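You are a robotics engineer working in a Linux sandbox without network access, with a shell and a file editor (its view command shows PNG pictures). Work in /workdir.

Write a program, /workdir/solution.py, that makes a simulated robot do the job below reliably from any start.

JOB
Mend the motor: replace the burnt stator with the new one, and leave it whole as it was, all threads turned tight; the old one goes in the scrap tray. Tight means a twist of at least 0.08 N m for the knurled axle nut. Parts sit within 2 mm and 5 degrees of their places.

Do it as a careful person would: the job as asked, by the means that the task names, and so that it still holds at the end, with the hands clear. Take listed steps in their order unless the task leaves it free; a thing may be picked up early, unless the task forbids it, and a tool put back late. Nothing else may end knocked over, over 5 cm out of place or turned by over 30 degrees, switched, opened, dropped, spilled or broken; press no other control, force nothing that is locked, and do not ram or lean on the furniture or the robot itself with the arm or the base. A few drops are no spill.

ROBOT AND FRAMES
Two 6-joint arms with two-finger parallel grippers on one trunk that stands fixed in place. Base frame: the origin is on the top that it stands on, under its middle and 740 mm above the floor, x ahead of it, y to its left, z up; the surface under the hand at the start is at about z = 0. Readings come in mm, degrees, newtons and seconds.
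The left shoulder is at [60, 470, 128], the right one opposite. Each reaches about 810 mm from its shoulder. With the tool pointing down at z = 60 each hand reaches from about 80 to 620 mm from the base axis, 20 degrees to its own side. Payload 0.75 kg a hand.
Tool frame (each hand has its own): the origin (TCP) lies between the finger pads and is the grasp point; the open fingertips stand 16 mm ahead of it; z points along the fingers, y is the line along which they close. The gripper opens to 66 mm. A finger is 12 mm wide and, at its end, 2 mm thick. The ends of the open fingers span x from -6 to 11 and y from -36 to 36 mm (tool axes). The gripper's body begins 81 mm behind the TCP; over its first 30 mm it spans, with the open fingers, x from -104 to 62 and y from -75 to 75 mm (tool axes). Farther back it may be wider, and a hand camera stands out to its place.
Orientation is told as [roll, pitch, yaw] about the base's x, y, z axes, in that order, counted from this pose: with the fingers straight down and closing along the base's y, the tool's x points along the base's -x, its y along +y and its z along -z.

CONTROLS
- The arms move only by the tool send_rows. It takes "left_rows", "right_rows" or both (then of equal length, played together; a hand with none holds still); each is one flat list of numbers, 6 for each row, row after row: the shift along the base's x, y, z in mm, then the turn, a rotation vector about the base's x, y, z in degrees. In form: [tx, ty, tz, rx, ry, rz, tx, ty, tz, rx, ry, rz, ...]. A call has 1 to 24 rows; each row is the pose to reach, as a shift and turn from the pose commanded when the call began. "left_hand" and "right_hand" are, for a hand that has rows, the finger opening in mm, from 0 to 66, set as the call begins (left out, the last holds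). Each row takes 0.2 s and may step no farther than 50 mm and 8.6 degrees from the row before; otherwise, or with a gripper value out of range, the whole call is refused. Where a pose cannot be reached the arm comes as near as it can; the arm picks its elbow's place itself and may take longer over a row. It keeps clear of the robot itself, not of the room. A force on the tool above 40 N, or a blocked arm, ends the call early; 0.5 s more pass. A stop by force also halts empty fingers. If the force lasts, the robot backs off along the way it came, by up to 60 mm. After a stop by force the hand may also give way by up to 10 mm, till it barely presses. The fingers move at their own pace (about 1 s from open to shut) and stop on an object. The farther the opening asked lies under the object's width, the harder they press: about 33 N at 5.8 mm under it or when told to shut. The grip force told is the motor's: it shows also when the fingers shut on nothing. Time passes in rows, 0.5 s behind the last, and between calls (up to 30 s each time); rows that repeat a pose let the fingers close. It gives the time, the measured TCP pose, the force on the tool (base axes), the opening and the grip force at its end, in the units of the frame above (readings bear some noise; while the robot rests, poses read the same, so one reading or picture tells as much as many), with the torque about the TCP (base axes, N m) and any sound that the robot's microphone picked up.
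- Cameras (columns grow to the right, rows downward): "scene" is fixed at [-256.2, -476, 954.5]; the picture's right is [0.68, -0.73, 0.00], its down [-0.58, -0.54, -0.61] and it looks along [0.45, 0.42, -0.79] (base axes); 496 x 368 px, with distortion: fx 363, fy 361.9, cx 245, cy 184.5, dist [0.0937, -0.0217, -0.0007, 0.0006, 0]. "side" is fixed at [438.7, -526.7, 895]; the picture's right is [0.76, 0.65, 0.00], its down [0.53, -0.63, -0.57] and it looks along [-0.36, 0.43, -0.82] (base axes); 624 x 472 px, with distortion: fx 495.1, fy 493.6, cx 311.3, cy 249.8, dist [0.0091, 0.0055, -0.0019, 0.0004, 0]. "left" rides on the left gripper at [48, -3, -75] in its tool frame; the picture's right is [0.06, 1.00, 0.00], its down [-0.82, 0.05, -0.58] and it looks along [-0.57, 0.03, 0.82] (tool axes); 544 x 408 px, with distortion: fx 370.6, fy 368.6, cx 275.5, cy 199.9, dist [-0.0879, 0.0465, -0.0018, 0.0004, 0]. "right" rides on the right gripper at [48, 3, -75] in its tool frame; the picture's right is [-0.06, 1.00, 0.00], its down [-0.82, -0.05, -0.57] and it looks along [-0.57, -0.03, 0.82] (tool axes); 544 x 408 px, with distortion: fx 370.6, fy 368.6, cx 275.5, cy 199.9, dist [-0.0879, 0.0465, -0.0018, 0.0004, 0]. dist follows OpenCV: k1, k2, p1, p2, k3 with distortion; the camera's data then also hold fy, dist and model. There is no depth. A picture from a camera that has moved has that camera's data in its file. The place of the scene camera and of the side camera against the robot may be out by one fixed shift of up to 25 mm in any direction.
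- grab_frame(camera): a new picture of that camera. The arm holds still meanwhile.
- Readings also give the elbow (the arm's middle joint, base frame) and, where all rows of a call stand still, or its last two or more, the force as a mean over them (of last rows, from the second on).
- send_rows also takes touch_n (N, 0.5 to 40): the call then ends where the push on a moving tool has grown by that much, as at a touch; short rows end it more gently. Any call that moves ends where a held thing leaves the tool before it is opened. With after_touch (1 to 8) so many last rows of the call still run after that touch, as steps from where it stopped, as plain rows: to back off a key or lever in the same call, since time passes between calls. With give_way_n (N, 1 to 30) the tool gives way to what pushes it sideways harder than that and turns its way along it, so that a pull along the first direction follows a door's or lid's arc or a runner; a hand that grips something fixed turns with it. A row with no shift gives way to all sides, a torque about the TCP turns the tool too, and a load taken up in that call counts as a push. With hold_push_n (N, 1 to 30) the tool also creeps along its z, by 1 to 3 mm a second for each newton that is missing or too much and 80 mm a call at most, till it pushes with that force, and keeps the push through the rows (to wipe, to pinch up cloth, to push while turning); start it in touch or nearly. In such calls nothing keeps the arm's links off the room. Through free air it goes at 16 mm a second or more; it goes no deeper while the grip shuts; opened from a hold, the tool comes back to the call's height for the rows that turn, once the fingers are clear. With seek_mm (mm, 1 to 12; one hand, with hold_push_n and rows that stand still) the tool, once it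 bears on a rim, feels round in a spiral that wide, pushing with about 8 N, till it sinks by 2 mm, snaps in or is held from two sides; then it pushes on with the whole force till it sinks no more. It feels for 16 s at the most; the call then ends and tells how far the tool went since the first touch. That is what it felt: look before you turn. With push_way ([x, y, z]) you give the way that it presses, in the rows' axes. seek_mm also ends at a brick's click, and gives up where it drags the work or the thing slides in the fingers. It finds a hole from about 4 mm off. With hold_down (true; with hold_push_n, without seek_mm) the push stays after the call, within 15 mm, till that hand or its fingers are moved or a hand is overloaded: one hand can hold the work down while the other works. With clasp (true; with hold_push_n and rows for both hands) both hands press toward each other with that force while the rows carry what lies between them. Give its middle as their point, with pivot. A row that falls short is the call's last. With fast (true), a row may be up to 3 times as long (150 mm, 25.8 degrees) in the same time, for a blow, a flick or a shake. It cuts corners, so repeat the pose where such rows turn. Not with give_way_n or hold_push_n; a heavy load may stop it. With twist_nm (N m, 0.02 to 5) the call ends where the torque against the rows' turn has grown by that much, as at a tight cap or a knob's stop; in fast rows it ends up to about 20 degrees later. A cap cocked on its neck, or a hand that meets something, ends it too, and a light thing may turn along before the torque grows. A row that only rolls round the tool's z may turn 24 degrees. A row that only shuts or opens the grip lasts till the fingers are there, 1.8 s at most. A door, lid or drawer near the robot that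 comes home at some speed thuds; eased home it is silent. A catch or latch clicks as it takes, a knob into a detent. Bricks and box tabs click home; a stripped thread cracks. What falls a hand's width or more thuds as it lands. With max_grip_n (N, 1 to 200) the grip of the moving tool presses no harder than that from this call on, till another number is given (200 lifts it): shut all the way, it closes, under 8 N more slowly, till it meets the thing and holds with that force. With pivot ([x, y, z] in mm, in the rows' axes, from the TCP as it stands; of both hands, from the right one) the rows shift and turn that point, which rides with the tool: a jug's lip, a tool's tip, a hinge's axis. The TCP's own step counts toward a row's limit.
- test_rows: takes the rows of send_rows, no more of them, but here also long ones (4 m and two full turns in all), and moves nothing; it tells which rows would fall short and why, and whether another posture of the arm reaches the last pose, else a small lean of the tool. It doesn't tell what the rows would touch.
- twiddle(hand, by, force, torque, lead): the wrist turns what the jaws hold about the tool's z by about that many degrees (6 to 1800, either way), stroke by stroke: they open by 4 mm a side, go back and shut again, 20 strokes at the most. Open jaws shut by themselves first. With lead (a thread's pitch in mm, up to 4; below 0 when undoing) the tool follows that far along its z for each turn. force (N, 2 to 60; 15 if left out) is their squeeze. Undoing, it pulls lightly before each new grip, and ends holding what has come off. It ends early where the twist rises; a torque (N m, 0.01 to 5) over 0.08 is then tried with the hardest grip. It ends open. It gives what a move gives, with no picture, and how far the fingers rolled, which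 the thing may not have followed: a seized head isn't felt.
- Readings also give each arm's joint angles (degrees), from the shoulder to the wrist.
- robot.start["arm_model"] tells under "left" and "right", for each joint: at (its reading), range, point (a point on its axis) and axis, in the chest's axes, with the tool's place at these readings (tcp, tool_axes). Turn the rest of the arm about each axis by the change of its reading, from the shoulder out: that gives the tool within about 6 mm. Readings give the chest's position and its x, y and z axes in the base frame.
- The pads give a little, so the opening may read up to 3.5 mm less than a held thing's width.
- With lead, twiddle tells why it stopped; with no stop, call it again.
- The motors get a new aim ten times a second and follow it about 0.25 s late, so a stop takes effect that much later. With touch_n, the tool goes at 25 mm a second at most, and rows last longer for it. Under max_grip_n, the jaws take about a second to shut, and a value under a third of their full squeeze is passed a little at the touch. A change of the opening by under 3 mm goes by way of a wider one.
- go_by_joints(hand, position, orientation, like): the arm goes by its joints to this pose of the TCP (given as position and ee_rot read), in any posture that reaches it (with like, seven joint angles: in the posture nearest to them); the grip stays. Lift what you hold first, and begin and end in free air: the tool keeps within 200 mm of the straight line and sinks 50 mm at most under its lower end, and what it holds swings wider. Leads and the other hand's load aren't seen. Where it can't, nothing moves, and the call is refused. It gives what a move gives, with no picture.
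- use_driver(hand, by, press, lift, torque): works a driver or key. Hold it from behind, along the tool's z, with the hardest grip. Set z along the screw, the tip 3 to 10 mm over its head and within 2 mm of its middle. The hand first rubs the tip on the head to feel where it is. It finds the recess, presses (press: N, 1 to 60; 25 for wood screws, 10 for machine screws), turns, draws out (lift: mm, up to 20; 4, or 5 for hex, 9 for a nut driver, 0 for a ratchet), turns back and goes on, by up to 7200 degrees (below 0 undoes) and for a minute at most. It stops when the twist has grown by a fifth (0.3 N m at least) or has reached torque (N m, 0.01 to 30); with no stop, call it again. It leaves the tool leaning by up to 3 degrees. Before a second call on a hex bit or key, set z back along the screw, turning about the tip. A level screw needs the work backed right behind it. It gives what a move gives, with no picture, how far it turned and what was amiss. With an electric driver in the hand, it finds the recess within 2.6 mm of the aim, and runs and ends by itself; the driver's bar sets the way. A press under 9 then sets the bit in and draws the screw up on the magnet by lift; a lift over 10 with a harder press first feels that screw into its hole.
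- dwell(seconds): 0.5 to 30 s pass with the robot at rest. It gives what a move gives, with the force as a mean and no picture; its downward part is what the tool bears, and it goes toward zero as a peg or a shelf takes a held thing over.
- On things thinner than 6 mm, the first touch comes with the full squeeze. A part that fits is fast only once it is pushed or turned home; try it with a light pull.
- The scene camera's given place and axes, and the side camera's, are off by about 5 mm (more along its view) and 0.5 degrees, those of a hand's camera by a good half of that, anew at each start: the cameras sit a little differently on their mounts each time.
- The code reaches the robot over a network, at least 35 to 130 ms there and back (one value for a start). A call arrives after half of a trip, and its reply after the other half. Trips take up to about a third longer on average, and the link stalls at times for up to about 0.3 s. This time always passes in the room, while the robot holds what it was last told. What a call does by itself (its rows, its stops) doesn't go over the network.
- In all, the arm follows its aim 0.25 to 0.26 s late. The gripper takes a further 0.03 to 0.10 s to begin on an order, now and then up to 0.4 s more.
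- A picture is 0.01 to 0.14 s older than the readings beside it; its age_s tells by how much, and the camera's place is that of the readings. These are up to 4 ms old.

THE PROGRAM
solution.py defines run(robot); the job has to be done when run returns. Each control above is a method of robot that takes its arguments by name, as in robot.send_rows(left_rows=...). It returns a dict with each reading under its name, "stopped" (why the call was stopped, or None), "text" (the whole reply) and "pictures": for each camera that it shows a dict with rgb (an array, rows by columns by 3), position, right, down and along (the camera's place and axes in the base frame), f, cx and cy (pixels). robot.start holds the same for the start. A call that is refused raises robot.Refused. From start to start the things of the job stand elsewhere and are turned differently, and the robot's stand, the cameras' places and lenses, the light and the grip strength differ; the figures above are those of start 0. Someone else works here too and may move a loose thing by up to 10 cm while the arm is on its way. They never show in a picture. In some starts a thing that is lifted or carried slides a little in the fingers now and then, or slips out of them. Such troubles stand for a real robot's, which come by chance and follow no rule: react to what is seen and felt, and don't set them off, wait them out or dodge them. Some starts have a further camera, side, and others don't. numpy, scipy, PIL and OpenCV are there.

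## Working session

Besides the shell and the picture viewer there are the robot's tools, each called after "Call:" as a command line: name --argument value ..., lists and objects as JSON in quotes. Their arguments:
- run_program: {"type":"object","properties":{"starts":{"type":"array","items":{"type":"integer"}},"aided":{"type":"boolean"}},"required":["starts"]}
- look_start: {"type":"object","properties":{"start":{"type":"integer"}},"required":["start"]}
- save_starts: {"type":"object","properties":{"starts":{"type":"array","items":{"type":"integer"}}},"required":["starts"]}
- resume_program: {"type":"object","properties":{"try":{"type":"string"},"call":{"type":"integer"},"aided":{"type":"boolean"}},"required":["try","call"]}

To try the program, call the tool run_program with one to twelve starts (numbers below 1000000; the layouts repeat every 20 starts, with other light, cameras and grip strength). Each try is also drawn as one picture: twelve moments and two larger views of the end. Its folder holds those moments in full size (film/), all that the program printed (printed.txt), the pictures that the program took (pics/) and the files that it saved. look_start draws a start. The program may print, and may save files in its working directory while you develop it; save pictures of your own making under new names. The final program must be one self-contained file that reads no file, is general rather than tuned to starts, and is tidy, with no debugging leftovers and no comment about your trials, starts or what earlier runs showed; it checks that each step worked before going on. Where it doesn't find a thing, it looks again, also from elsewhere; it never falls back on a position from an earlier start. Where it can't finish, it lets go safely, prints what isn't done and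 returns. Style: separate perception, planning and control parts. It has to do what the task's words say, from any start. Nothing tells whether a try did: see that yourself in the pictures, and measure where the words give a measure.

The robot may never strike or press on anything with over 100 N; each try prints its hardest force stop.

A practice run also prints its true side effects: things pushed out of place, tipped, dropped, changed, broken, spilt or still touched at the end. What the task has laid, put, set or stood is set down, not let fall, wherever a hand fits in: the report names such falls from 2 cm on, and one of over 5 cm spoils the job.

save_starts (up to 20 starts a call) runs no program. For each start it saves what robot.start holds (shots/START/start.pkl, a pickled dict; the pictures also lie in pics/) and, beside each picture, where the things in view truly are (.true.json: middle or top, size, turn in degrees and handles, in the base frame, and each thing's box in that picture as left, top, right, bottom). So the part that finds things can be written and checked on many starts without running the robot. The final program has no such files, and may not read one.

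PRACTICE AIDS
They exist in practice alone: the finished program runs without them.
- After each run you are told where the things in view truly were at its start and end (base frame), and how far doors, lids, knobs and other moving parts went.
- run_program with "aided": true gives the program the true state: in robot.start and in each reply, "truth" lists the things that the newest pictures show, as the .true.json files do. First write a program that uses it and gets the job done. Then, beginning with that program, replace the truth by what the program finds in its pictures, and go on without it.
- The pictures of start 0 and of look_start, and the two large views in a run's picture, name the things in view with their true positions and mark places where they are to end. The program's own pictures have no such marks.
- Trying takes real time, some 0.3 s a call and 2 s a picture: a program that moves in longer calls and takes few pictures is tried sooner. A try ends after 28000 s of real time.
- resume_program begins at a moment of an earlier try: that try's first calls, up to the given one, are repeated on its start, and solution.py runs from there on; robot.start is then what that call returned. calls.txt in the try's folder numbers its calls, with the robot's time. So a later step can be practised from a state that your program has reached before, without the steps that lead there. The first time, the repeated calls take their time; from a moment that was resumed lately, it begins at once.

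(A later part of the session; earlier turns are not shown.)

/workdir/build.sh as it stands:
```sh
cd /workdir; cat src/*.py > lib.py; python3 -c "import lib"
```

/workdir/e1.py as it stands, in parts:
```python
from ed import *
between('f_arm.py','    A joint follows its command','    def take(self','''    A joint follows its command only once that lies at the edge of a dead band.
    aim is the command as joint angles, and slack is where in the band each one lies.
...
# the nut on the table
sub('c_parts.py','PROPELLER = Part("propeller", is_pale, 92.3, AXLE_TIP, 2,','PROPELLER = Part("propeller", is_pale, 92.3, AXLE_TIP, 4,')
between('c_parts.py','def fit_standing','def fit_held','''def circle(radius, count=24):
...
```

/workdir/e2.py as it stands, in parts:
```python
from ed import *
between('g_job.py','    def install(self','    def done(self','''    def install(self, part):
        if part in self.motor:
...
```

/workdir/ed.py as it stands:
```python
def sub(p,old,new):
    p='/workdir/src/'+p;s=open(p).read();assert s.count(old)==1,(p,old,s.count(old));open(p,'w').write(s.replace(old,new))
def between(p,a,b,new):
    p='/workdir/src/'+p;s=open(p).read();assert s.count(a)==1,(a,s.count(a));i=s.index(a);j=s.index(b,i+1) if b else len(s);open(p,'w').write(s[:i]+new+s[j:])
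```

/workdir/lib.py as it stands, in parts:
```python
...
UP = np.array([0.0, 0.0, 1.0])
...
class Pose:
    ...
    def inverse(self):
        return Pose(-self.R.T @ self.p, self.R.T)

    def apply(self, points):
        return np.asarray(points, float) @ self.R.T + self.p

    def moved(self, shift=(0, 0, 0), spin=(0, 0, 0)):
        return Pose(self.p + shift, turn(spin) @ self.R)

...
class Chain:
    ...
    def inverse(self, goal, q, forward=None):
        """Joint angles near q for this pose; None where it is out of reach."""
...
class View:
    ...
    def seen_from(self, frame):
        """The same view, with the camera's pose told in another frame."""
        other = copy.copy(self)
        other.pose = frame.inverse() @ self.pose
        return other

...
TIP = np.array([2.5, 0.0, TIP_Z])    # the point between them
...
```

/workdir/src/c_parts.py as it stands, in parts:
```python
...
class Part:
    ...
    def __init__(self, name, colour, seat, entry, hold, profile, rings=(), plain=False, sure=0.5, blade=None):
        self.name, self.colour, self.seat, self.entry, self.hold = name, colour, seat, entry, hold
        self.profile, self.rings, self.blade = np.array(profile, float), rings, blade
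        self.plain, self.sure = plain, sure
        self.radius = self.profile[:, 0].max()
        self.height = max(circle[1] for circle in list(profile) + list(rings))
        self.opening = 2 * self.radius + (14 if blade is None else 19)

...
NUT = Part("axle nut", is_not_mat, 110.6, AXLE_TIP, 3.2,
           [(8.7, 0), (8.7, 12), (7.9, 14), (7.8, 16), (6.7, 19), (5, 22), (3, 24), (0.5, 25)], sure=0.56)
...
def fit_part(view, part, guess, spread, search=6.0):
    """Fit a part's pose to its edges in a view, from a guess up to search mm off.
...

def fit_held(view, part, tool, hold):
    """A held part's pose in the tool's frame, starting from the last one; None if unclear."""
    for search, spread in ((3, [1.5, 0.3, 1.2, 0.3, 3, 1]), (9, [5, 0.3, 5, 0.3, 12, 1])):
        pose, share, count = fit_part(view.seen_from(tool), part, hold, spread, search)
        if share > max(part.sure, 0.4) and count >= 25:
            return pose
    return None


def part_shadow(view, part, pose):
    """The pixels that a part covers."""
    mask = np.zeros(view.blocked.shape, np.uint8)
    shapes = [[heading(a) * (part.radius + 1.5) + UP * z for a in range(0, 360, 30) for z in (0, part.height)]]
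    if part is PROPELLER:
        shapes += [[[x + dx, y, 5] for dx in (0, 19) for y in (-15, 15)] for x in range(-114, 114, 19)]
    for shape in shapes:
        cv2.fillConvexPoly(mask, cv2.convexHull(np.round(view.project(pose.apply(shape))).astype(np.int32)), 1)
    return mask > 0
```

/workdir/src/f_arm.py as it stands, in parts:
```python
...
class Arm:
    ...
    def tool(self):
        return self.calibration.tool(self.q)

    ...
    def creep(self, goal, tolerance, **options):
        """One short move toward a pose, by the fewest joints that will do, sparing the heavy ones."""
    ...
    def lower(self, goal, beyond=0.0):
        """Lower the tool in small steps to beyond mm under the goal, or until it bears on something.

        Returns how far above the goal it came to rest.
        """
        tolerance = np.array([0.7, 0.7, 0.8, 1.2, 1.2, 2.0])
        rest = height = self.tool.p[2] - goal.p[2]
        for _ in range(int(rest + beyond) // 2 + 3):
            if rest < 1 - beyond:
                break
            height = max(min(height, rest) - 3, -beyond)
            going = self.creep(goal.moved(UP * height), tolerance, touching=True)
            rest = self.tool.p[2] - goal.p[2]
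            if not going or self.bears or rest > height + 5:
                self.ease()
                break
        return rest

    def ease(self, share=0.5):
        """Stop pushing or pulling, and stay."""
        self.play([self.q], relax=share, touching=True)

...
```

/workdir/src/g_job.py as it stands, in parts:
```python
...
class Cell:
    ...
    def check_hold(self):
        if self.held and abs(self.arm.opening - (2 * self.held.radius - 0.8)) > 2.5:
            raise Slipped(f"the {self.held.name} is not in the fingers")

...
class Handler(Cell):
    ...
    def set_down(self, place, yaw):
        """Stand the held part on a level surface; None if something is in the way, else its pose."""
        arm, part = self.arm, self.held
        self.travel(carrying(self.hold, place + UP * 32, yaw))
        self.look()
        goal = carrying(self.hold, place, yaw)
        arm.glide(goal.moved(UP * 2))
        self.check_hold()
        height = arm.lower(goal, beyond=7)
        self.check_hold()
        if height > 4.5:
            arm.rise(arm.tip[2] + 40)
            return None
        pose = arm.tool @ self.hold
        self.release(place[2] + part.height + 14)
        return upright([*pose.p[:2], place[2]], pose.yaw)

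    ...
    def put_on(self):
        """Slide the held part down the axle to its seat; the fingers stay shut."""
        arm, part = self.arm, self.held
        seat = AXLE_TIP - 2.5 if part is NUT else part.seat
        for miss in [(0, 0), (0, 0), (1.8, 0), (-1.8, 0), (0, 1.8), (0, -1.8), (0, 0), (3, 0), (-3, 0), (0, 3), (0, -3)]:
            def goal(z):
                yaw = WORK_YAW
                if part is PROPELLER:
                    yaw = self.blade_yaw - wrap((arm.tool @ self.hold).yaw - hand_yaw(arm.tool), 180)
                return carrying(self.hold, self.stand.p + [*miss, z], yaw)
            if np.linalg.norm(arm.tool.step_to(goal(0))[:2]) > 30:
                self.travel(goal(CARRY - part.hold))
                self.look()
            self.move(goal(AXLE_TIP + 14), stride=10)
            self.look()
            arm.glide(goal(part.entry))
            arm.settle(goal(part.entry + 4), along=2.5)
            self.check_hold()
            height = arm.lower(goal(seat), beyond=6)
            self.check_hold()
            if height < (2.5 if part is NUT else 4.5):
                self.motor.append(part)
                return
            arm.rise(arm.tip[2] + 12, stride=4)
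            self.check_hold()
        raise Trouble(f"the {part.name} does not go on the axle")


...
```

```bash
cd /workdir; cat > e3.py <<'E'
from ed import *
between('c_parts.py','def fit_held','def part_shadow','''def fit_held(view, part, tool, hold):
    """A held part's pose in the tool's frame, starting from the last one; None if unclear.

    A pose far from the last one needs a plainer fit, and any pose has to lie between the fingertips.
    """
    for search, spread, margin in ((3, [1.5, 0.3, 1.2, 0.3, 3, 1], 0), (9, [5, 0.3, 5, 0.3, 12, 1], 0.14)):
        pose, share, count = fit_part(view.seen_from(tool), part, hold, spread, search)
        x, _, z = pose.inverse().apply(TIP)
        if share > max(part.sure + margin, 0.4) and count >= 25 and -7 < z < part.waist and abs(x) < part.radius + 3:
            return pose
    return None


''')
sub('c_parts.py','''        self.height = max(''','''        self.waist = self.profile[self.profile[:, 0] > self.radius - 0.3, 1].max()    # its full width ends here
        self.height = max(''')
between('f_arm.py','        rest = height = self.tool.p[2] - goal.p[2]','    def ease','''        rest, owed = self.tool.p[2] - goal.p[2], 0.0
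        for _ in range(int(rest + beyond) + 6):
            if rest < 1 - beyond:
                break
            going = self.creep(goal.moved(UP * (max(rest - 3, -beyond) - owed)), tolerance, touching=True)
            before, rest = rest, self.tool.p[2] - goal.p[2]
            owed = owed + 2.5 if before - rest < 1 else 0.0
            if not going or self.bears or owed > 8:
                self.ease()
                break
        return rest

''')
sub('g_job.py','''        height = arm.lower(goal, beyond=7)
        self.check_hold()
        if height > 4.5:
''','''        height = arm.lower(goal, beyond=14)
        self.check_hold()
        if not -12 < height < 4.5:
''')
sub('g_job.py','''            height = arm.lower(goal(seat), beyond=6)
            self.check_hold()
            if height < (2.5 if part is NUT else 4.5):
''','''            height = arm.lower(goal(seat), beyond=14)
            self.check_hold()
            if -12 < height < (2.5 if part is NUT else 4.5):
''')
E
python e3.py; sh build.sh; grep -h "lower rest" runs/026*/steps.txt | awk '{print $3}' | sort -n | awk '{a[NR]=$1} END{print a[1],a[int(NR*.05)],a[int(NR*.5)],a[int(NR*.95)],a[NR],NR}'; python - <<'E'
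import glob,re,collections,numpy as np
d=collections.defaultdict(list)
for f in glob.glob('/workdir/runs/026*/steps.txt'):
    L=open(f).read().split('\n');order=iter(['stator','bell','prop','bearing','nut']);pend=[]
    for l in L:
        m=re.match(r'\s+lower rest (\S+)',l)
        if m: pend.append(float(m[1]))
        elif l and pend and not l.startswith('  !'):
            k=l.split(' n')[0] if not l.startswith(('put_on','pick_up','take_off')) else ('put_on '+next(order) if l.startswith('put_on') else l.split()[0])
            d[k]+=[pend[-1]];
            if len(pend)>1: print(f[-12:-10],k,pend)
            pend=[]
for k,v in d.items(): print(k,np.percentile(v,[0,10,50,90,100]).round(1))
E
```

```text
-5.9 -2.4 -0.4 1.1 18.5 229
60 put_on stator [18.5, 0.7]
park  [-3.8 -2.3 -0.8  1.4  2.8]
take_off [-2.6 -1.7  0.2  0.8  1. ]
scrap  [-2.5 -2.  -1.4 -0.5  0.3]
pick_up [-2.5 -1.   0.2  0.9  3.2]
put_on stator [-0.3  0.   0.7  1.2  1.3]
put_on bell [-2.9 -2.  -1.  -0.7 -0.7]
put_on prop [-2.4 -1.8 -1.6 -1.1 -1. ]
put_on bearing [-1.  -0.9 -0.8 -0.3  4.3]
put_on nut [-5.9 -1.6 -1.  -0.5 -0.5]
```

```bash
cd /workdir && sh build.sh && wc -l lib.py && cp lib.py bak/lib_05.py && cat lib.py | sed -n 1,520p
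```

```text
1618 lib.py
"""Replace the burnt stator of the motor on the thrust stand.

Lengths are in mm and angles in degrees, in the robot's base frame.
The file has four parts: geometry, perception, planning and control.
"""
import copy

import cv2
import numpy as np
from scipy.ndimage import map_coordinates, minimum_filter
from scipy.spatial.transform import Rotation

# =============================================================================
# Geometry
# =============================================================================

UP = np.array([0.0, 0.0, 1.0])
TOOL_DOWN = np.diag([-1.0, 1.0, -1.0])


class Trouble(Exception):
    """A step did not work and cannot be put right."""


def turn(vector):
    return Rotation.from_rotvec(vector, degrees=True).as_matrix()


def turn_vector(matrix):
    return Rotation.from_matrix(matrix).as_rotvec(degrees=True)


def tool_axes(roll, pitch, yaw):
    return Rotation.from_euler("xyz", [roll, pitch, yaw], degrees=True).as_matrix() @ TOOL_DOWN


def nearest_rotation(matrix):
    u, _, v = np.linalg.svd(matrix)
    return u @ v


def unit(v):
    return v / np.maximum(np.linalg.norm(v, axis=-1, keepdims=True), 1e-9)


def wrap(angle, period=360.0):
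    return (angle + period / 2) % period - period / 2


def heading(angle):
    return np.array([np.cos(np.radians(angle)), np.sin(np.radians(angle)), 0.0])


def bearing_of(vector):
    return np.degrees(np.arctan2(vector[1], vector[0]))


def jacobian(function, x, step=1e-3):
    value = function(x)
    return value, np.array([(function(x + e * step) - value) / step for e in np.eye(len(x))]).T


class Pose:
    """A place p and axes R (as columns)."""

    def __init__(self, p=(0, 0, 0), R=np.eye(3)):
        self.p, self.R = np.array(p, float), np.array(R, float)

    def __matmul__(self, other):
        return Pose(self.p + self.R @ other.p, self.R @ other.R)

    def inverse(self):
        return Pose(-self.R.T @ self.p, self.R.T)

    def apply(self, points):
        return np.asarray(points, float) @ self.R.T + self.p

    def moved(self, shift=(0, 0, 0), spin=(0, 0, 0)):
        return Pose(self.p + shift, turn(spin) @ self.R)

    def nudged(self, step):
        return self.moved(step[:3], step[3:])

    def step_to(self, other):
        return np.r_[other.p - self.p, turn_vector(other.R @ self.R.T)]

    def at_height(self, z):
        return Pose([self.p[0], self.p[1], z], self.R)

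    @property
    def yaw(self):
        """Direction of the x axis, seen from above."""
        return bearing_of(self.R[:, 0])

    @property
    def lean(self):
        """Angle between the z axis and the plumb line."""
        return np.degrees(np.arccos(min(abs(self.R[2, 2]), 1.0)))


def upright(place, yaw=0.0):
    return Pose(place, turn(UP * yaw))


def pointing_down(place, yaw):
    return Pose(place, tool_axes(0, 0, yaw))


class Chain:
    """Kinematics of one arm, from the arm model that the robot gives."""

    JOINTS = [0, 1, 3, 4, 5, 6]

    def __init__(self, model, chest):
        self.zero = np.array(model["at"], float)[self.JOINTS]
        self.range = np.array(model["range"], float)[self.JOINTS]
        self.points = chest.apply(np.array(model["point"], float)[self.JOINTS])
        self.axes = unit(np.array(model["axis"], float)[self.JOINTS]) @ chest.R.T
        self.tool = chest @ Pose(model["tcp"], nearest_rotation(np.array(model["tool_axes"]).T))

    def solve(self, q):
        """The tool's pose at these joint angles, and its change for a degree of each."""
        R, t = np.eye(3), np.zeros(3)
        axes, points = np.empty((6, 3)), np.empty((6, 3))
        for i, Q in enumerate(turn(self.axes * (q - self.zero)[:, None])):
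            axes[i], points[i] = R @ self.axes[i], R @ self.points[i] + t
            R, t = R @ Q, t + R @ (self.points[i] - Q @ self.points[i])
        pose = Pose(t, R) @ self.tool
        return pose, np.r_[np.radians(np.cross(axes, pose.p - points).T), axes.T]

    def forward(self, q):
        return self.solve(q)[0]

    def inverse(self, goal, q, forward=None):
        """Joint angles near q for this pose; None where it is out of reach."""
        for _ in range(40):
            pose, J = self.solve(q)
            error = (forward(q) if forward else pose).step_to(goal)
            if np.abs(error).max() < 0.005:
                return q
            step = np.linalg.lstsq(J, error, rcond=None)[0]
            q = q + step * min(1.0, 20 / np.abs(step).max())
        return None


# =============================================================================
# Perception: pictures and edges
# =============================================================================

class View:
    """A picture with its lens, its camera's pose, and the arm's joints and opening at that time."""

    def __init__(self, picture, gain=1.0, q=None, opening=None):
        self.rgb = np.asarray(picture["rgb"], np.float32) * np.float32(gain)
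        self.height, self.width = self.rgb.shape[:2]
        self.K = np.array([[picture["f"], 0, picture["cx"]],
                           [0, picture.get("fy", picture["f"]), picture["cy"]], [0, 0, 1.0]])
        self.dist = np.array(picture.get("dist", np.zeros(5)), float)
        axes = np.array([picture["right"], picture["down"], picture["along"]], float).T
        self.pose = Pose(picture["position"], nearest_rotation(axes))
        self.blocked = np.zeros((self.height, self.width), bool)
        self.q, self.opening = q, opening

    def project(self, points, pose=None):
        pose = pose or self.pose
        c = (np.asarray(points, float) - pose.p) @ pose.R
        depth = np.maximum(c[..., 2], 1.0)
        x, y = c[..., 0] / depth, c[..., 1] / depth
        r = np.minimum(x * x + y * y, 1.5)
        k1, k2, p1, p2, k3 = self.dist
        g = 1 + r * (k1 + r * (k2 + r * k3))
        u = x * g + 2 * p1 * x * y + p2 * (r + 2 * x * x)
        v = y * g + 2 * p2 * x * y + p1 * (r + 2 * y * y)
        return np.stack([self.K[0, 0] * u + self.K[0, 2], self.K[1, 1] * v + self.K[1, 2]], -1)

    def rays(self, pixels):
        flat = cv2.undistortPoints(np.array(pixels, float).reshape(-1, 1, 2), self.K, self.dist)[:, 0]
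        return np.c_[flat, np.ones(len(flat))] @ self.pose.R.T

    def on_level(self, pixels, z):
        rays = self.rays(pixels)
        return self.pose.p + rays * ((z - self.pose.p[2]) / np.minimum(rays[:, 2], -0.05))[:, None]

    def colours(self, pixels):
        where = [pixels[..., 1], pixels[..., 0]]
        return np.stack([map_coordinates(self.rgb[..., k], where, order=1, mode="nearest")
                         for k in range(3)], -1)

    def scale(self, point):
        """Pixels for a millimetre at this point."""
        return self.K[0, 0] / max((point - self.pose.p) @ self.pose.R[:, 2], 1.0)

    def seen_from(self, frame):
        """The same view, with the camera's pose told in another frame."""
        other = copy.copy(self)
        other.pose = frame.inverse() @ self.pose
        return other

    def shows(self, pixels, margin=2):
        """Which pixels lie in the picture and are not behind the fingers."""
        u, v = np.round(pixels[..., 0]).astype(int), np.round(pixels[..., 1]).astype(int)
        inside = (u >= margin) & (u < self.width - margin) & (v >= margin) & (v < self.height - margin)
        return inside & ~self.blocked[np.clip(v, 0, self.height - 1), np.clip(u, 0, self.width - 1)]


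def greenness(c):
    return (c[..., 1] - (c[..., 0] + c[..., 2]) / 2) / (c.mean(-1) + 10)


def gain_of(picture):
    """Colour gains that give the green mat in this picture its standard colour."""
    rgb = np.asarray(picture["rgb"], np.float32)
    mat = rgb[greenness(rgb) > 0.12]
    return np.array([118, 147, 122]) / np.median(mat, 0) if len(mat) > 2000 else np.ones(3)


def line_normals(view, points, along, outward, pose=None):
    """Pixels of points on model lines, and the lines' outward normals in the picture."""
    pixels = view.project(points, pose)
    tangent = unit(view.project(points + along * 0.5, pose) - pixels)
    normals = np.c_[tangent[:, 1], -tangent[:, 0]]
    side = ((view.project(points + outward * 0.5, pose) - pixels) * normals).sum(1)
    return pixels, normals * np.where(side < 0, -1, 1)[:, None]


def find_edges(view, pixels, normals, reach, judge, gap=3):
    """Search along each normal for the strongest edge that judge(inner, outer) accepts.

    judge gets the colours at gap pixels on either side, and gives the colour
    direction in which the edge rises outward (zero to reject it).
    Returns which searches found an edge, and its place to a fraction of a pixel.
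    """
    pad = 2 * gap
    steps = np.arange(-2 * reach - pad - 1, 2 * reach + pad + 2) / 2
    grid = pixels[:, None] + normals[:, None] * steps[None, :, None]
    sideways = np.c_[normals[:, 1], -normals[:, 0]][:, None]
    colours = sum(view.colours(grid + sideways * k) for k in (-0.8, 0, 0.8)) / 3
    n = len(steps)
    direction = judge(colours[:, :n - 2 * pad], colours[:, 2 * pad:])
    visible = view.shows(grid)
    direction = direction * (visible[:, :n - 2 * pad] & visible[:, 2 * pad:])[..., None]
    slope = np.zeros_like(colours)
    slope[:, 2:-2] = colours[:, 4:] - colours[:, :-4]
    before, here, after = ((slope[:, pad + k:n - pad + k] * direction).sum(-1) for k in (-1, 0, 1))
    nearness = 1 - 0.5 * (steps[pad:n - pad] / (reach + 1)) ** 2
    best = np.argmax(here * nearness * ((here >= before) & (here >= after)), 1)
    a, b, c = (x[np.arange(len(pixels)), best] for x in (before, here, after))
    offset = steps[pad + best] + 0.25 * np.clip((a - c) / np.minimum(a - 2 * b + c, -1e-6), -1, 1)
    return (b > 5) & (b >= a) & (b >= c), pixels + normals * offset[:, None]


def robust_fit(residuals, x, prior, scale, noise):
    """Least squares that ignore outliers, with a prior about zero (its inverse covariance).

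    scale is the residual that counts as an outlier, noise the one to be expected.
    """
    for _ in range(4):
        r, J = jacobian(residuals, x)
        weight = 1 / (1 + (r / scale) ** 2) ** 2 / noise ** 2
        information = J.T @ (J * weight[:, None]) + prior
        x = x - np.linalg.solve(information, J.T @ (weight * r) + prior @ x)
    return x, np.linalg.inv(information), residuals(x)


def prior_of(*spreads):
    return np.diag(1 / np.array(spreads, float) ** 2)


# =============================================================================
# Perception: the hand's own fingers
# =============================================================================

TIP_Z = 16.2                 # the fingertips, along the tool's z
TIP_X = (7.4, -2.2)          # their two corners, along the tool's x
TIP = np.array([2.5, 0.0, TIP_Z])    # the point between them


def finger_lines(opening):
    """Points on the fingers' outline in the tool's frame, with tangents and outward ways."""
    rows = []
    for side in (-1, 1):
        y = opening / 2 - 0.19
        for x in np.linspace(TIP_X[0] - 1.4, TIP_X[1] + 1.4, 12):
            rows.append([[x, side * y, TIP_Z], [1, 0, 0], [0, -side, 0]])
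        for s in np.linspace(1.5, 14, 16):
            rows.append([[TIP_X[0] + 0.209 * s, side * (y + 2.53 + 0.422 * s), TIP_Z - s],
                         [0.209, side * 0.422, -1], [1, 0, 0]])
        for s in np.linspace(1.5, 25, 16):
            rows.append([[TIP_X[1] - 0.353 * s, side * (y + 0.099 * s), TIP_Z - s],
                         [-0.353, side * 0.099, -1], [0, -side, 0]])
    return np.array(rows, float).transpose(1, 0, 2)


def finger_edge(inner, outer):
    return ((inner.mean(-1) < 65) & (outer.mean(-1) > inner.mean(-1) + 35))[..., None] * np.full(3, 1 / 3)


def fit_mount(views, nominal):
    """The camera's true pose in the tool's frame, from the fingers' outline; None if unclear.

    The views have the same opening, so pooling them leaves dark fingers on a bright ground.
    """
    view = copy.copy(views[0])
    view.rgb = np.percentile([other.rgb for other in views], 70, axis=0)
    view.blocked = np.zeros_like(view.blocked)
    lines = finger_lines(np.mean([other.opening for other in views]))
    normals = line_normals(view, *lines, pose=nominal)[1]
    shifts = np.mgrid[-12:12.1:1, -12:12.1:1, -12:12.1:2].reshape(3, -1).T
    pixels = view.project(lines[0] - shifts[:, None], nominal)
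    inner, outer = (view.colours(pixels + normals * k) for k in (-4, 4))
    x = shifts[np.argmax(finger_edge(inner, outer).sum((1, 2)) - 0.1 * np.linalg.norm(shifts, axis=1))]
    for reach in (8, 5, 3, 3):
        pixels, normals = line_normals(view, *lines, pose=nominal.moved(x))
        found, edges = find_edges(view, pixels, normals, reach, finger_edge, gap=4)

        def residuals(shift):
            return ((view.project(lines[0], nominal.moved(shift)) - edges) * normals).sum(1)[found]
        x, _, r = robust_fit(residuals, x, prior_of(5, 5, 5), max(reach / 2.5, 0.6), 0.5)
    return nominal.moved(x) if np.count_nonzero(np.abs(r) < 0.8) >= 60 else None


def finger_shadow(view, tool, opening):
    """The part of a hand camera's picture that the fingers may hide."""
    mask = np.zeros(view.blocked.shape, np.uint8)
    for side in (-1, 1):
        y = opening / 2 - 0.3
        near, far = TIP_X
        corners = [[far, y, TIP_Z], [near, y, TIP_Z], [near, y + 2.6, TIP_Z],
                   [near + 0.22 * 45, y + 2.6 + 0.42 * 45, TIP_Z - 45]]
        low = [far - 0.353 * 50, y + 0.099 * 50, TIP_Z - 50]
        outline = view.project(tool.apply(np.array(corners + [low]) * [1, side, 1]))
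        edge = view.width if outline[3, 0] > outline[1, 0] else 0
        rim = [[edge, outline[3, 1] - 25], [edge, view.height], [outline[4, 0], view.height]]
        cv2.fillPoly(mask, [np.round(np.r_[outline[:4], rim, outline[4:]]).astype(np.int32)], 1)
    return cv2.dilate(mask, np.ones((3, 3), np.uint8)) > 0


# =============================================================================
# Perception: the stand, and where the hand truly is
# =============================================================================

PLATE = (85.0, 55.0, 6.0)    # half length, half width and thickness of the stand's plate


def plate_lines(eye):
    """Points on the plate's outline as seen from eye (stand frame), with tangents and normals."""
    rows = []
    for axis in (0, 1):
        for side in (-1, 1):
            outward, along = np.eye(3)[axis] * side, np.eye(3)[1 - axis]
            z = 0.5 if eye @ outward > PLATE[axis] else PLATE[2] - 0.5
            for s in np.arange(4 - PLATE[1 - axis], PLATE[1 - axis] - 3.9, 2.0):
                rows.append([outward * PLATE[axis] + along * s + UP * z, along, outward])
    return np.array(rows).transpose(1, 0, 2)


def plate_edge(inner, outer):
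    mat, plate = greenness(outer), greenness(inner)
    return ((mat > 0.10) & (plate < 0.08) & (mat - plate > 0.08))[..., None] * np.array([0, 1.0, 0])


class Calibration:
    """Kalman filter for the errors of one arm's readings and the place of the stand."""

    OFFSETS, SAG, STAND = slice(0, 6), slice(6, 8), slice(8, 11)
    HAND, CAMERA, REST = slice(11, 14), slice(14, 16), slice(16, 22)
    # Spreads of: the joints' offsets, the sag of shoulder and elbow, the stand's x, y and yaw,
    # the fingers' shift from the wrist's axis, the camera's tilt on its mount, and a small
    # remainder in the tool's pose that is forgotten as the arm travels.
    SPREAD = np.array([0.7, 2, 2, 2, 2, 2, 1, 1, 40, 40, 6, 0.6, 0.4, 0.7, 0.35, 0.35,
                       0.6, 0.6, 0.8, 0.17, 0.17, 0.2])

    def __init__(self, chain):
        self.chain = chain
        self.mount = None
        self.state = np.zeros(len(self.SPREAD))
        self.covariance = np.diag(self.SPREAD ** 2)
        self.last_q = None

    def stand(self, state=None):
        x, y, yaw = (self.state if state is None else state)[self.STAND]
        return upright([x, y, 0], yaw)

    def tool(self, q, state=None):
        """The tool's true pose at these joint readings."""
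        state = self.state if state is None else state
        lever = -np.degrees(self.chain.solve(q)[1][2]) / 300
        sag = np.r_[0, state[self.SAG] * lever[1:3], 0, 0, 0]
        return self.chain.forward(q + state[self.OFFSETS] + sag).nudged(state[self.REST]) @ Pose(state[self.HAND])

    def eye(self, state=None):
        """The camera's pose in the tool's frame. A tilt leaves the fingertips where they are seen."""
        tilt = turn(np.r_[(self.state if state is None else state)[self.CAMERA], 0])
        return Pose(TIP - tilt @ TIP, tilt) @ self.mount

    def travel(self, q):
        if self.last_q is not None:
            keep = np.exp(-np.linalg.norm(q - self.last_q) / 60 - 0.01)
            fade = np.ones(len(self.state))
            fade[self.REST] = keep
            self.state = self.state * fade
            self.covariance = self.covariance * np.outer(fade, fade) + np.diag(self.SPREAD ** 2 * (1 - fade ** 2))
        self.last_q = q

    def camera(self, view, state):
        """The pose of a view's camera in the stand's frame."""
        return self.stand(state).inverse() @ self.tool(view.q, state) @ self.eye(state)

    def place(self, view):
        """Give a hand camera's view its true pose, and mark what the fingers hide."""
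        tool = self.tool(view.q)
        view.pose = tool @ self.eye()
        view.blocked = finger_shadow(view, tool, view.opening)

    def use_plate(self, view):
        """Correct the state by the plate's outline in a view; False if it was not seen."""
        self.travel(view.q)
        self.place(view)
        guess = self.camera(view, self.state)
        _, H = jacobian(lambda state: guess.step_to(self.camera(view, state)), self.state)
        prior = np.linalg.inv(H @ self.covariance @ H.T)
        spread = np.sqrt(np.linalg.inv(prior).diagonal().max())
        x, seen = np.zeros(6), False
        for reach in (24, 14, 8, 4, 2) if spread > 4 else (7, 4, 2):
            view.pose = guess.nudged(x)
            lines = plate_lines(view.pose.p)
            pixels, normals = line_normals(view, *lines)
            found, edges = find_edges(view, pixels, normals, reach, plate_edge, gap=4)
            if found.sum() < 15:
                break

            def residuals(step):
                return ((view.project(lines[0], guess.nudged(step)) - edges) * normals).sum(1)[found]
            x, posterior, r = robust_fit(residuals, x, prior, max(reach / 2.5, 0.7), 0.6)
        else:
            seen = np.mean(np.abs(r) < 0.6) > 0.6
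        if seen:
            gain = self.covariance @ H.T @ prior
            self.state = self.state + gain @ x
            self.covariance = self.covariance - gain @ (np.linalg.inv(prior) - posterior) @ gain.T
        self.place(view)
        return seen

    def use_axle(self, view, point):
        """Correct the state by a point on the motor's axis, as found in a view."""
        pixel, J = jacobian(view.project, point)
        noise = J @ np.diag([0.3, 0.3, 0.6]) ** 2 @ J.T
        expected, H = jacobian(lambda state: view.project(UP * point[2], self.camera(view, state)), self.state)
        weight = np.linalg.inv(H @ self.covariance @ H.T + noise)
        if (pixel - expected) @ weight @ (pixel - expected) > 25:
            return False
        gain = self.covariance @ H.T @ weight
        self.state = self.state + gain @ (pixel - expected)
        self.covariance = self.covariance - gain @ H @ self.covariance
        self.place(view)
        return True


# =============================================================================
# Perception: the motor's parts
# =============================================================================

def is_mat(c):
    return greenness(c) > 0.10


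def is_not_mat(c):
    return greenness(c) < 0.08


def is_red(c):
    lead = c[..., 0] - np.maximum(c[..., 1], c[..., 2])
    return (lead > 0.2 * c[..., 0] + 5) & (np.abs(c[..., 1] - c[..., 2]) < 0.22 * lead + 5)


def is_purple(c):
    return (c[..., 2] > 1.35 * c[..., 1] + 5) & (c[..., 0] > 0.95 * c[..., 1])


def is_copper(c):
    return (c[..., 0] > 1.07 * c[..., 1] + 3) & (c[..., 1] > 1.1 * c[..., 2] + 2) & (c[..., 0] > 70)


def is_pale(c):
    return (greenness(c) < 0.07) & (c.min(-1) > 0.75 * c.max(-1)) & (c.mean(-1) > 75)


def is_soot(c):
    return (c.max(-1) < 55) & (c.min(-1) > 0.6 * c.max(-1) - 4)


class Part:
    """A part as a turned shape about its own z, with the origin in the middle of its underside.

    seat: the height of its underside in the whole motor.
    entry: the height of its underside where it has to be centred to slide on.
    hold: how far above its underside the fingertips go.
    profile: (radius, height) of the circles that make up its outline.
    rings: (radius, height, way) of circles on its top; way is 1 where the part's colour
        lies inside the circle, -1 where it lies outside, and 0 where any edge will do.
    plain: whether it has its colour all along its outline.
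    sure: the share of its edges that a picture has to show.
    """

    def __init__(self, name, colour, seat, entry, hold, profile, rings=(), plain=False, sure=0.5, blade=None):
        self.name, self.colour, self.seat, self.entry, self.hold = name, colour, seat, entry, hold
        self.profile, self.rings, self.blade = np.array(profile, float), rings, blade
        self.plain, self.sure = plain, sure
        self.radius = self.profile[:, 0].max()
        self.waist = self.profile[self.profile[:, 0] > self.radius - 0.3, 1].max()    # its full width ends here
        self.height = max(circle[1] for circle in list(profile) + list(rings))
        self.opening = 2 * self.radius + (14 if blade is None else 19)

    def edges(self, view, pose):
        """Points of the part that show as edges, their normals in the picture, and
        whether the part's own colour must lie on their inner side."""
        around = np.array([heading(a) for a in np.arange(0, 360, 5)])
        skin = np.concatenate([around * r + UP * z for r, z in self.profile])
        ways = around[:, :2]
        points = [skin[np.argmax(view.project(pose.apply(skin)) @ ways.T, 0)]]
```

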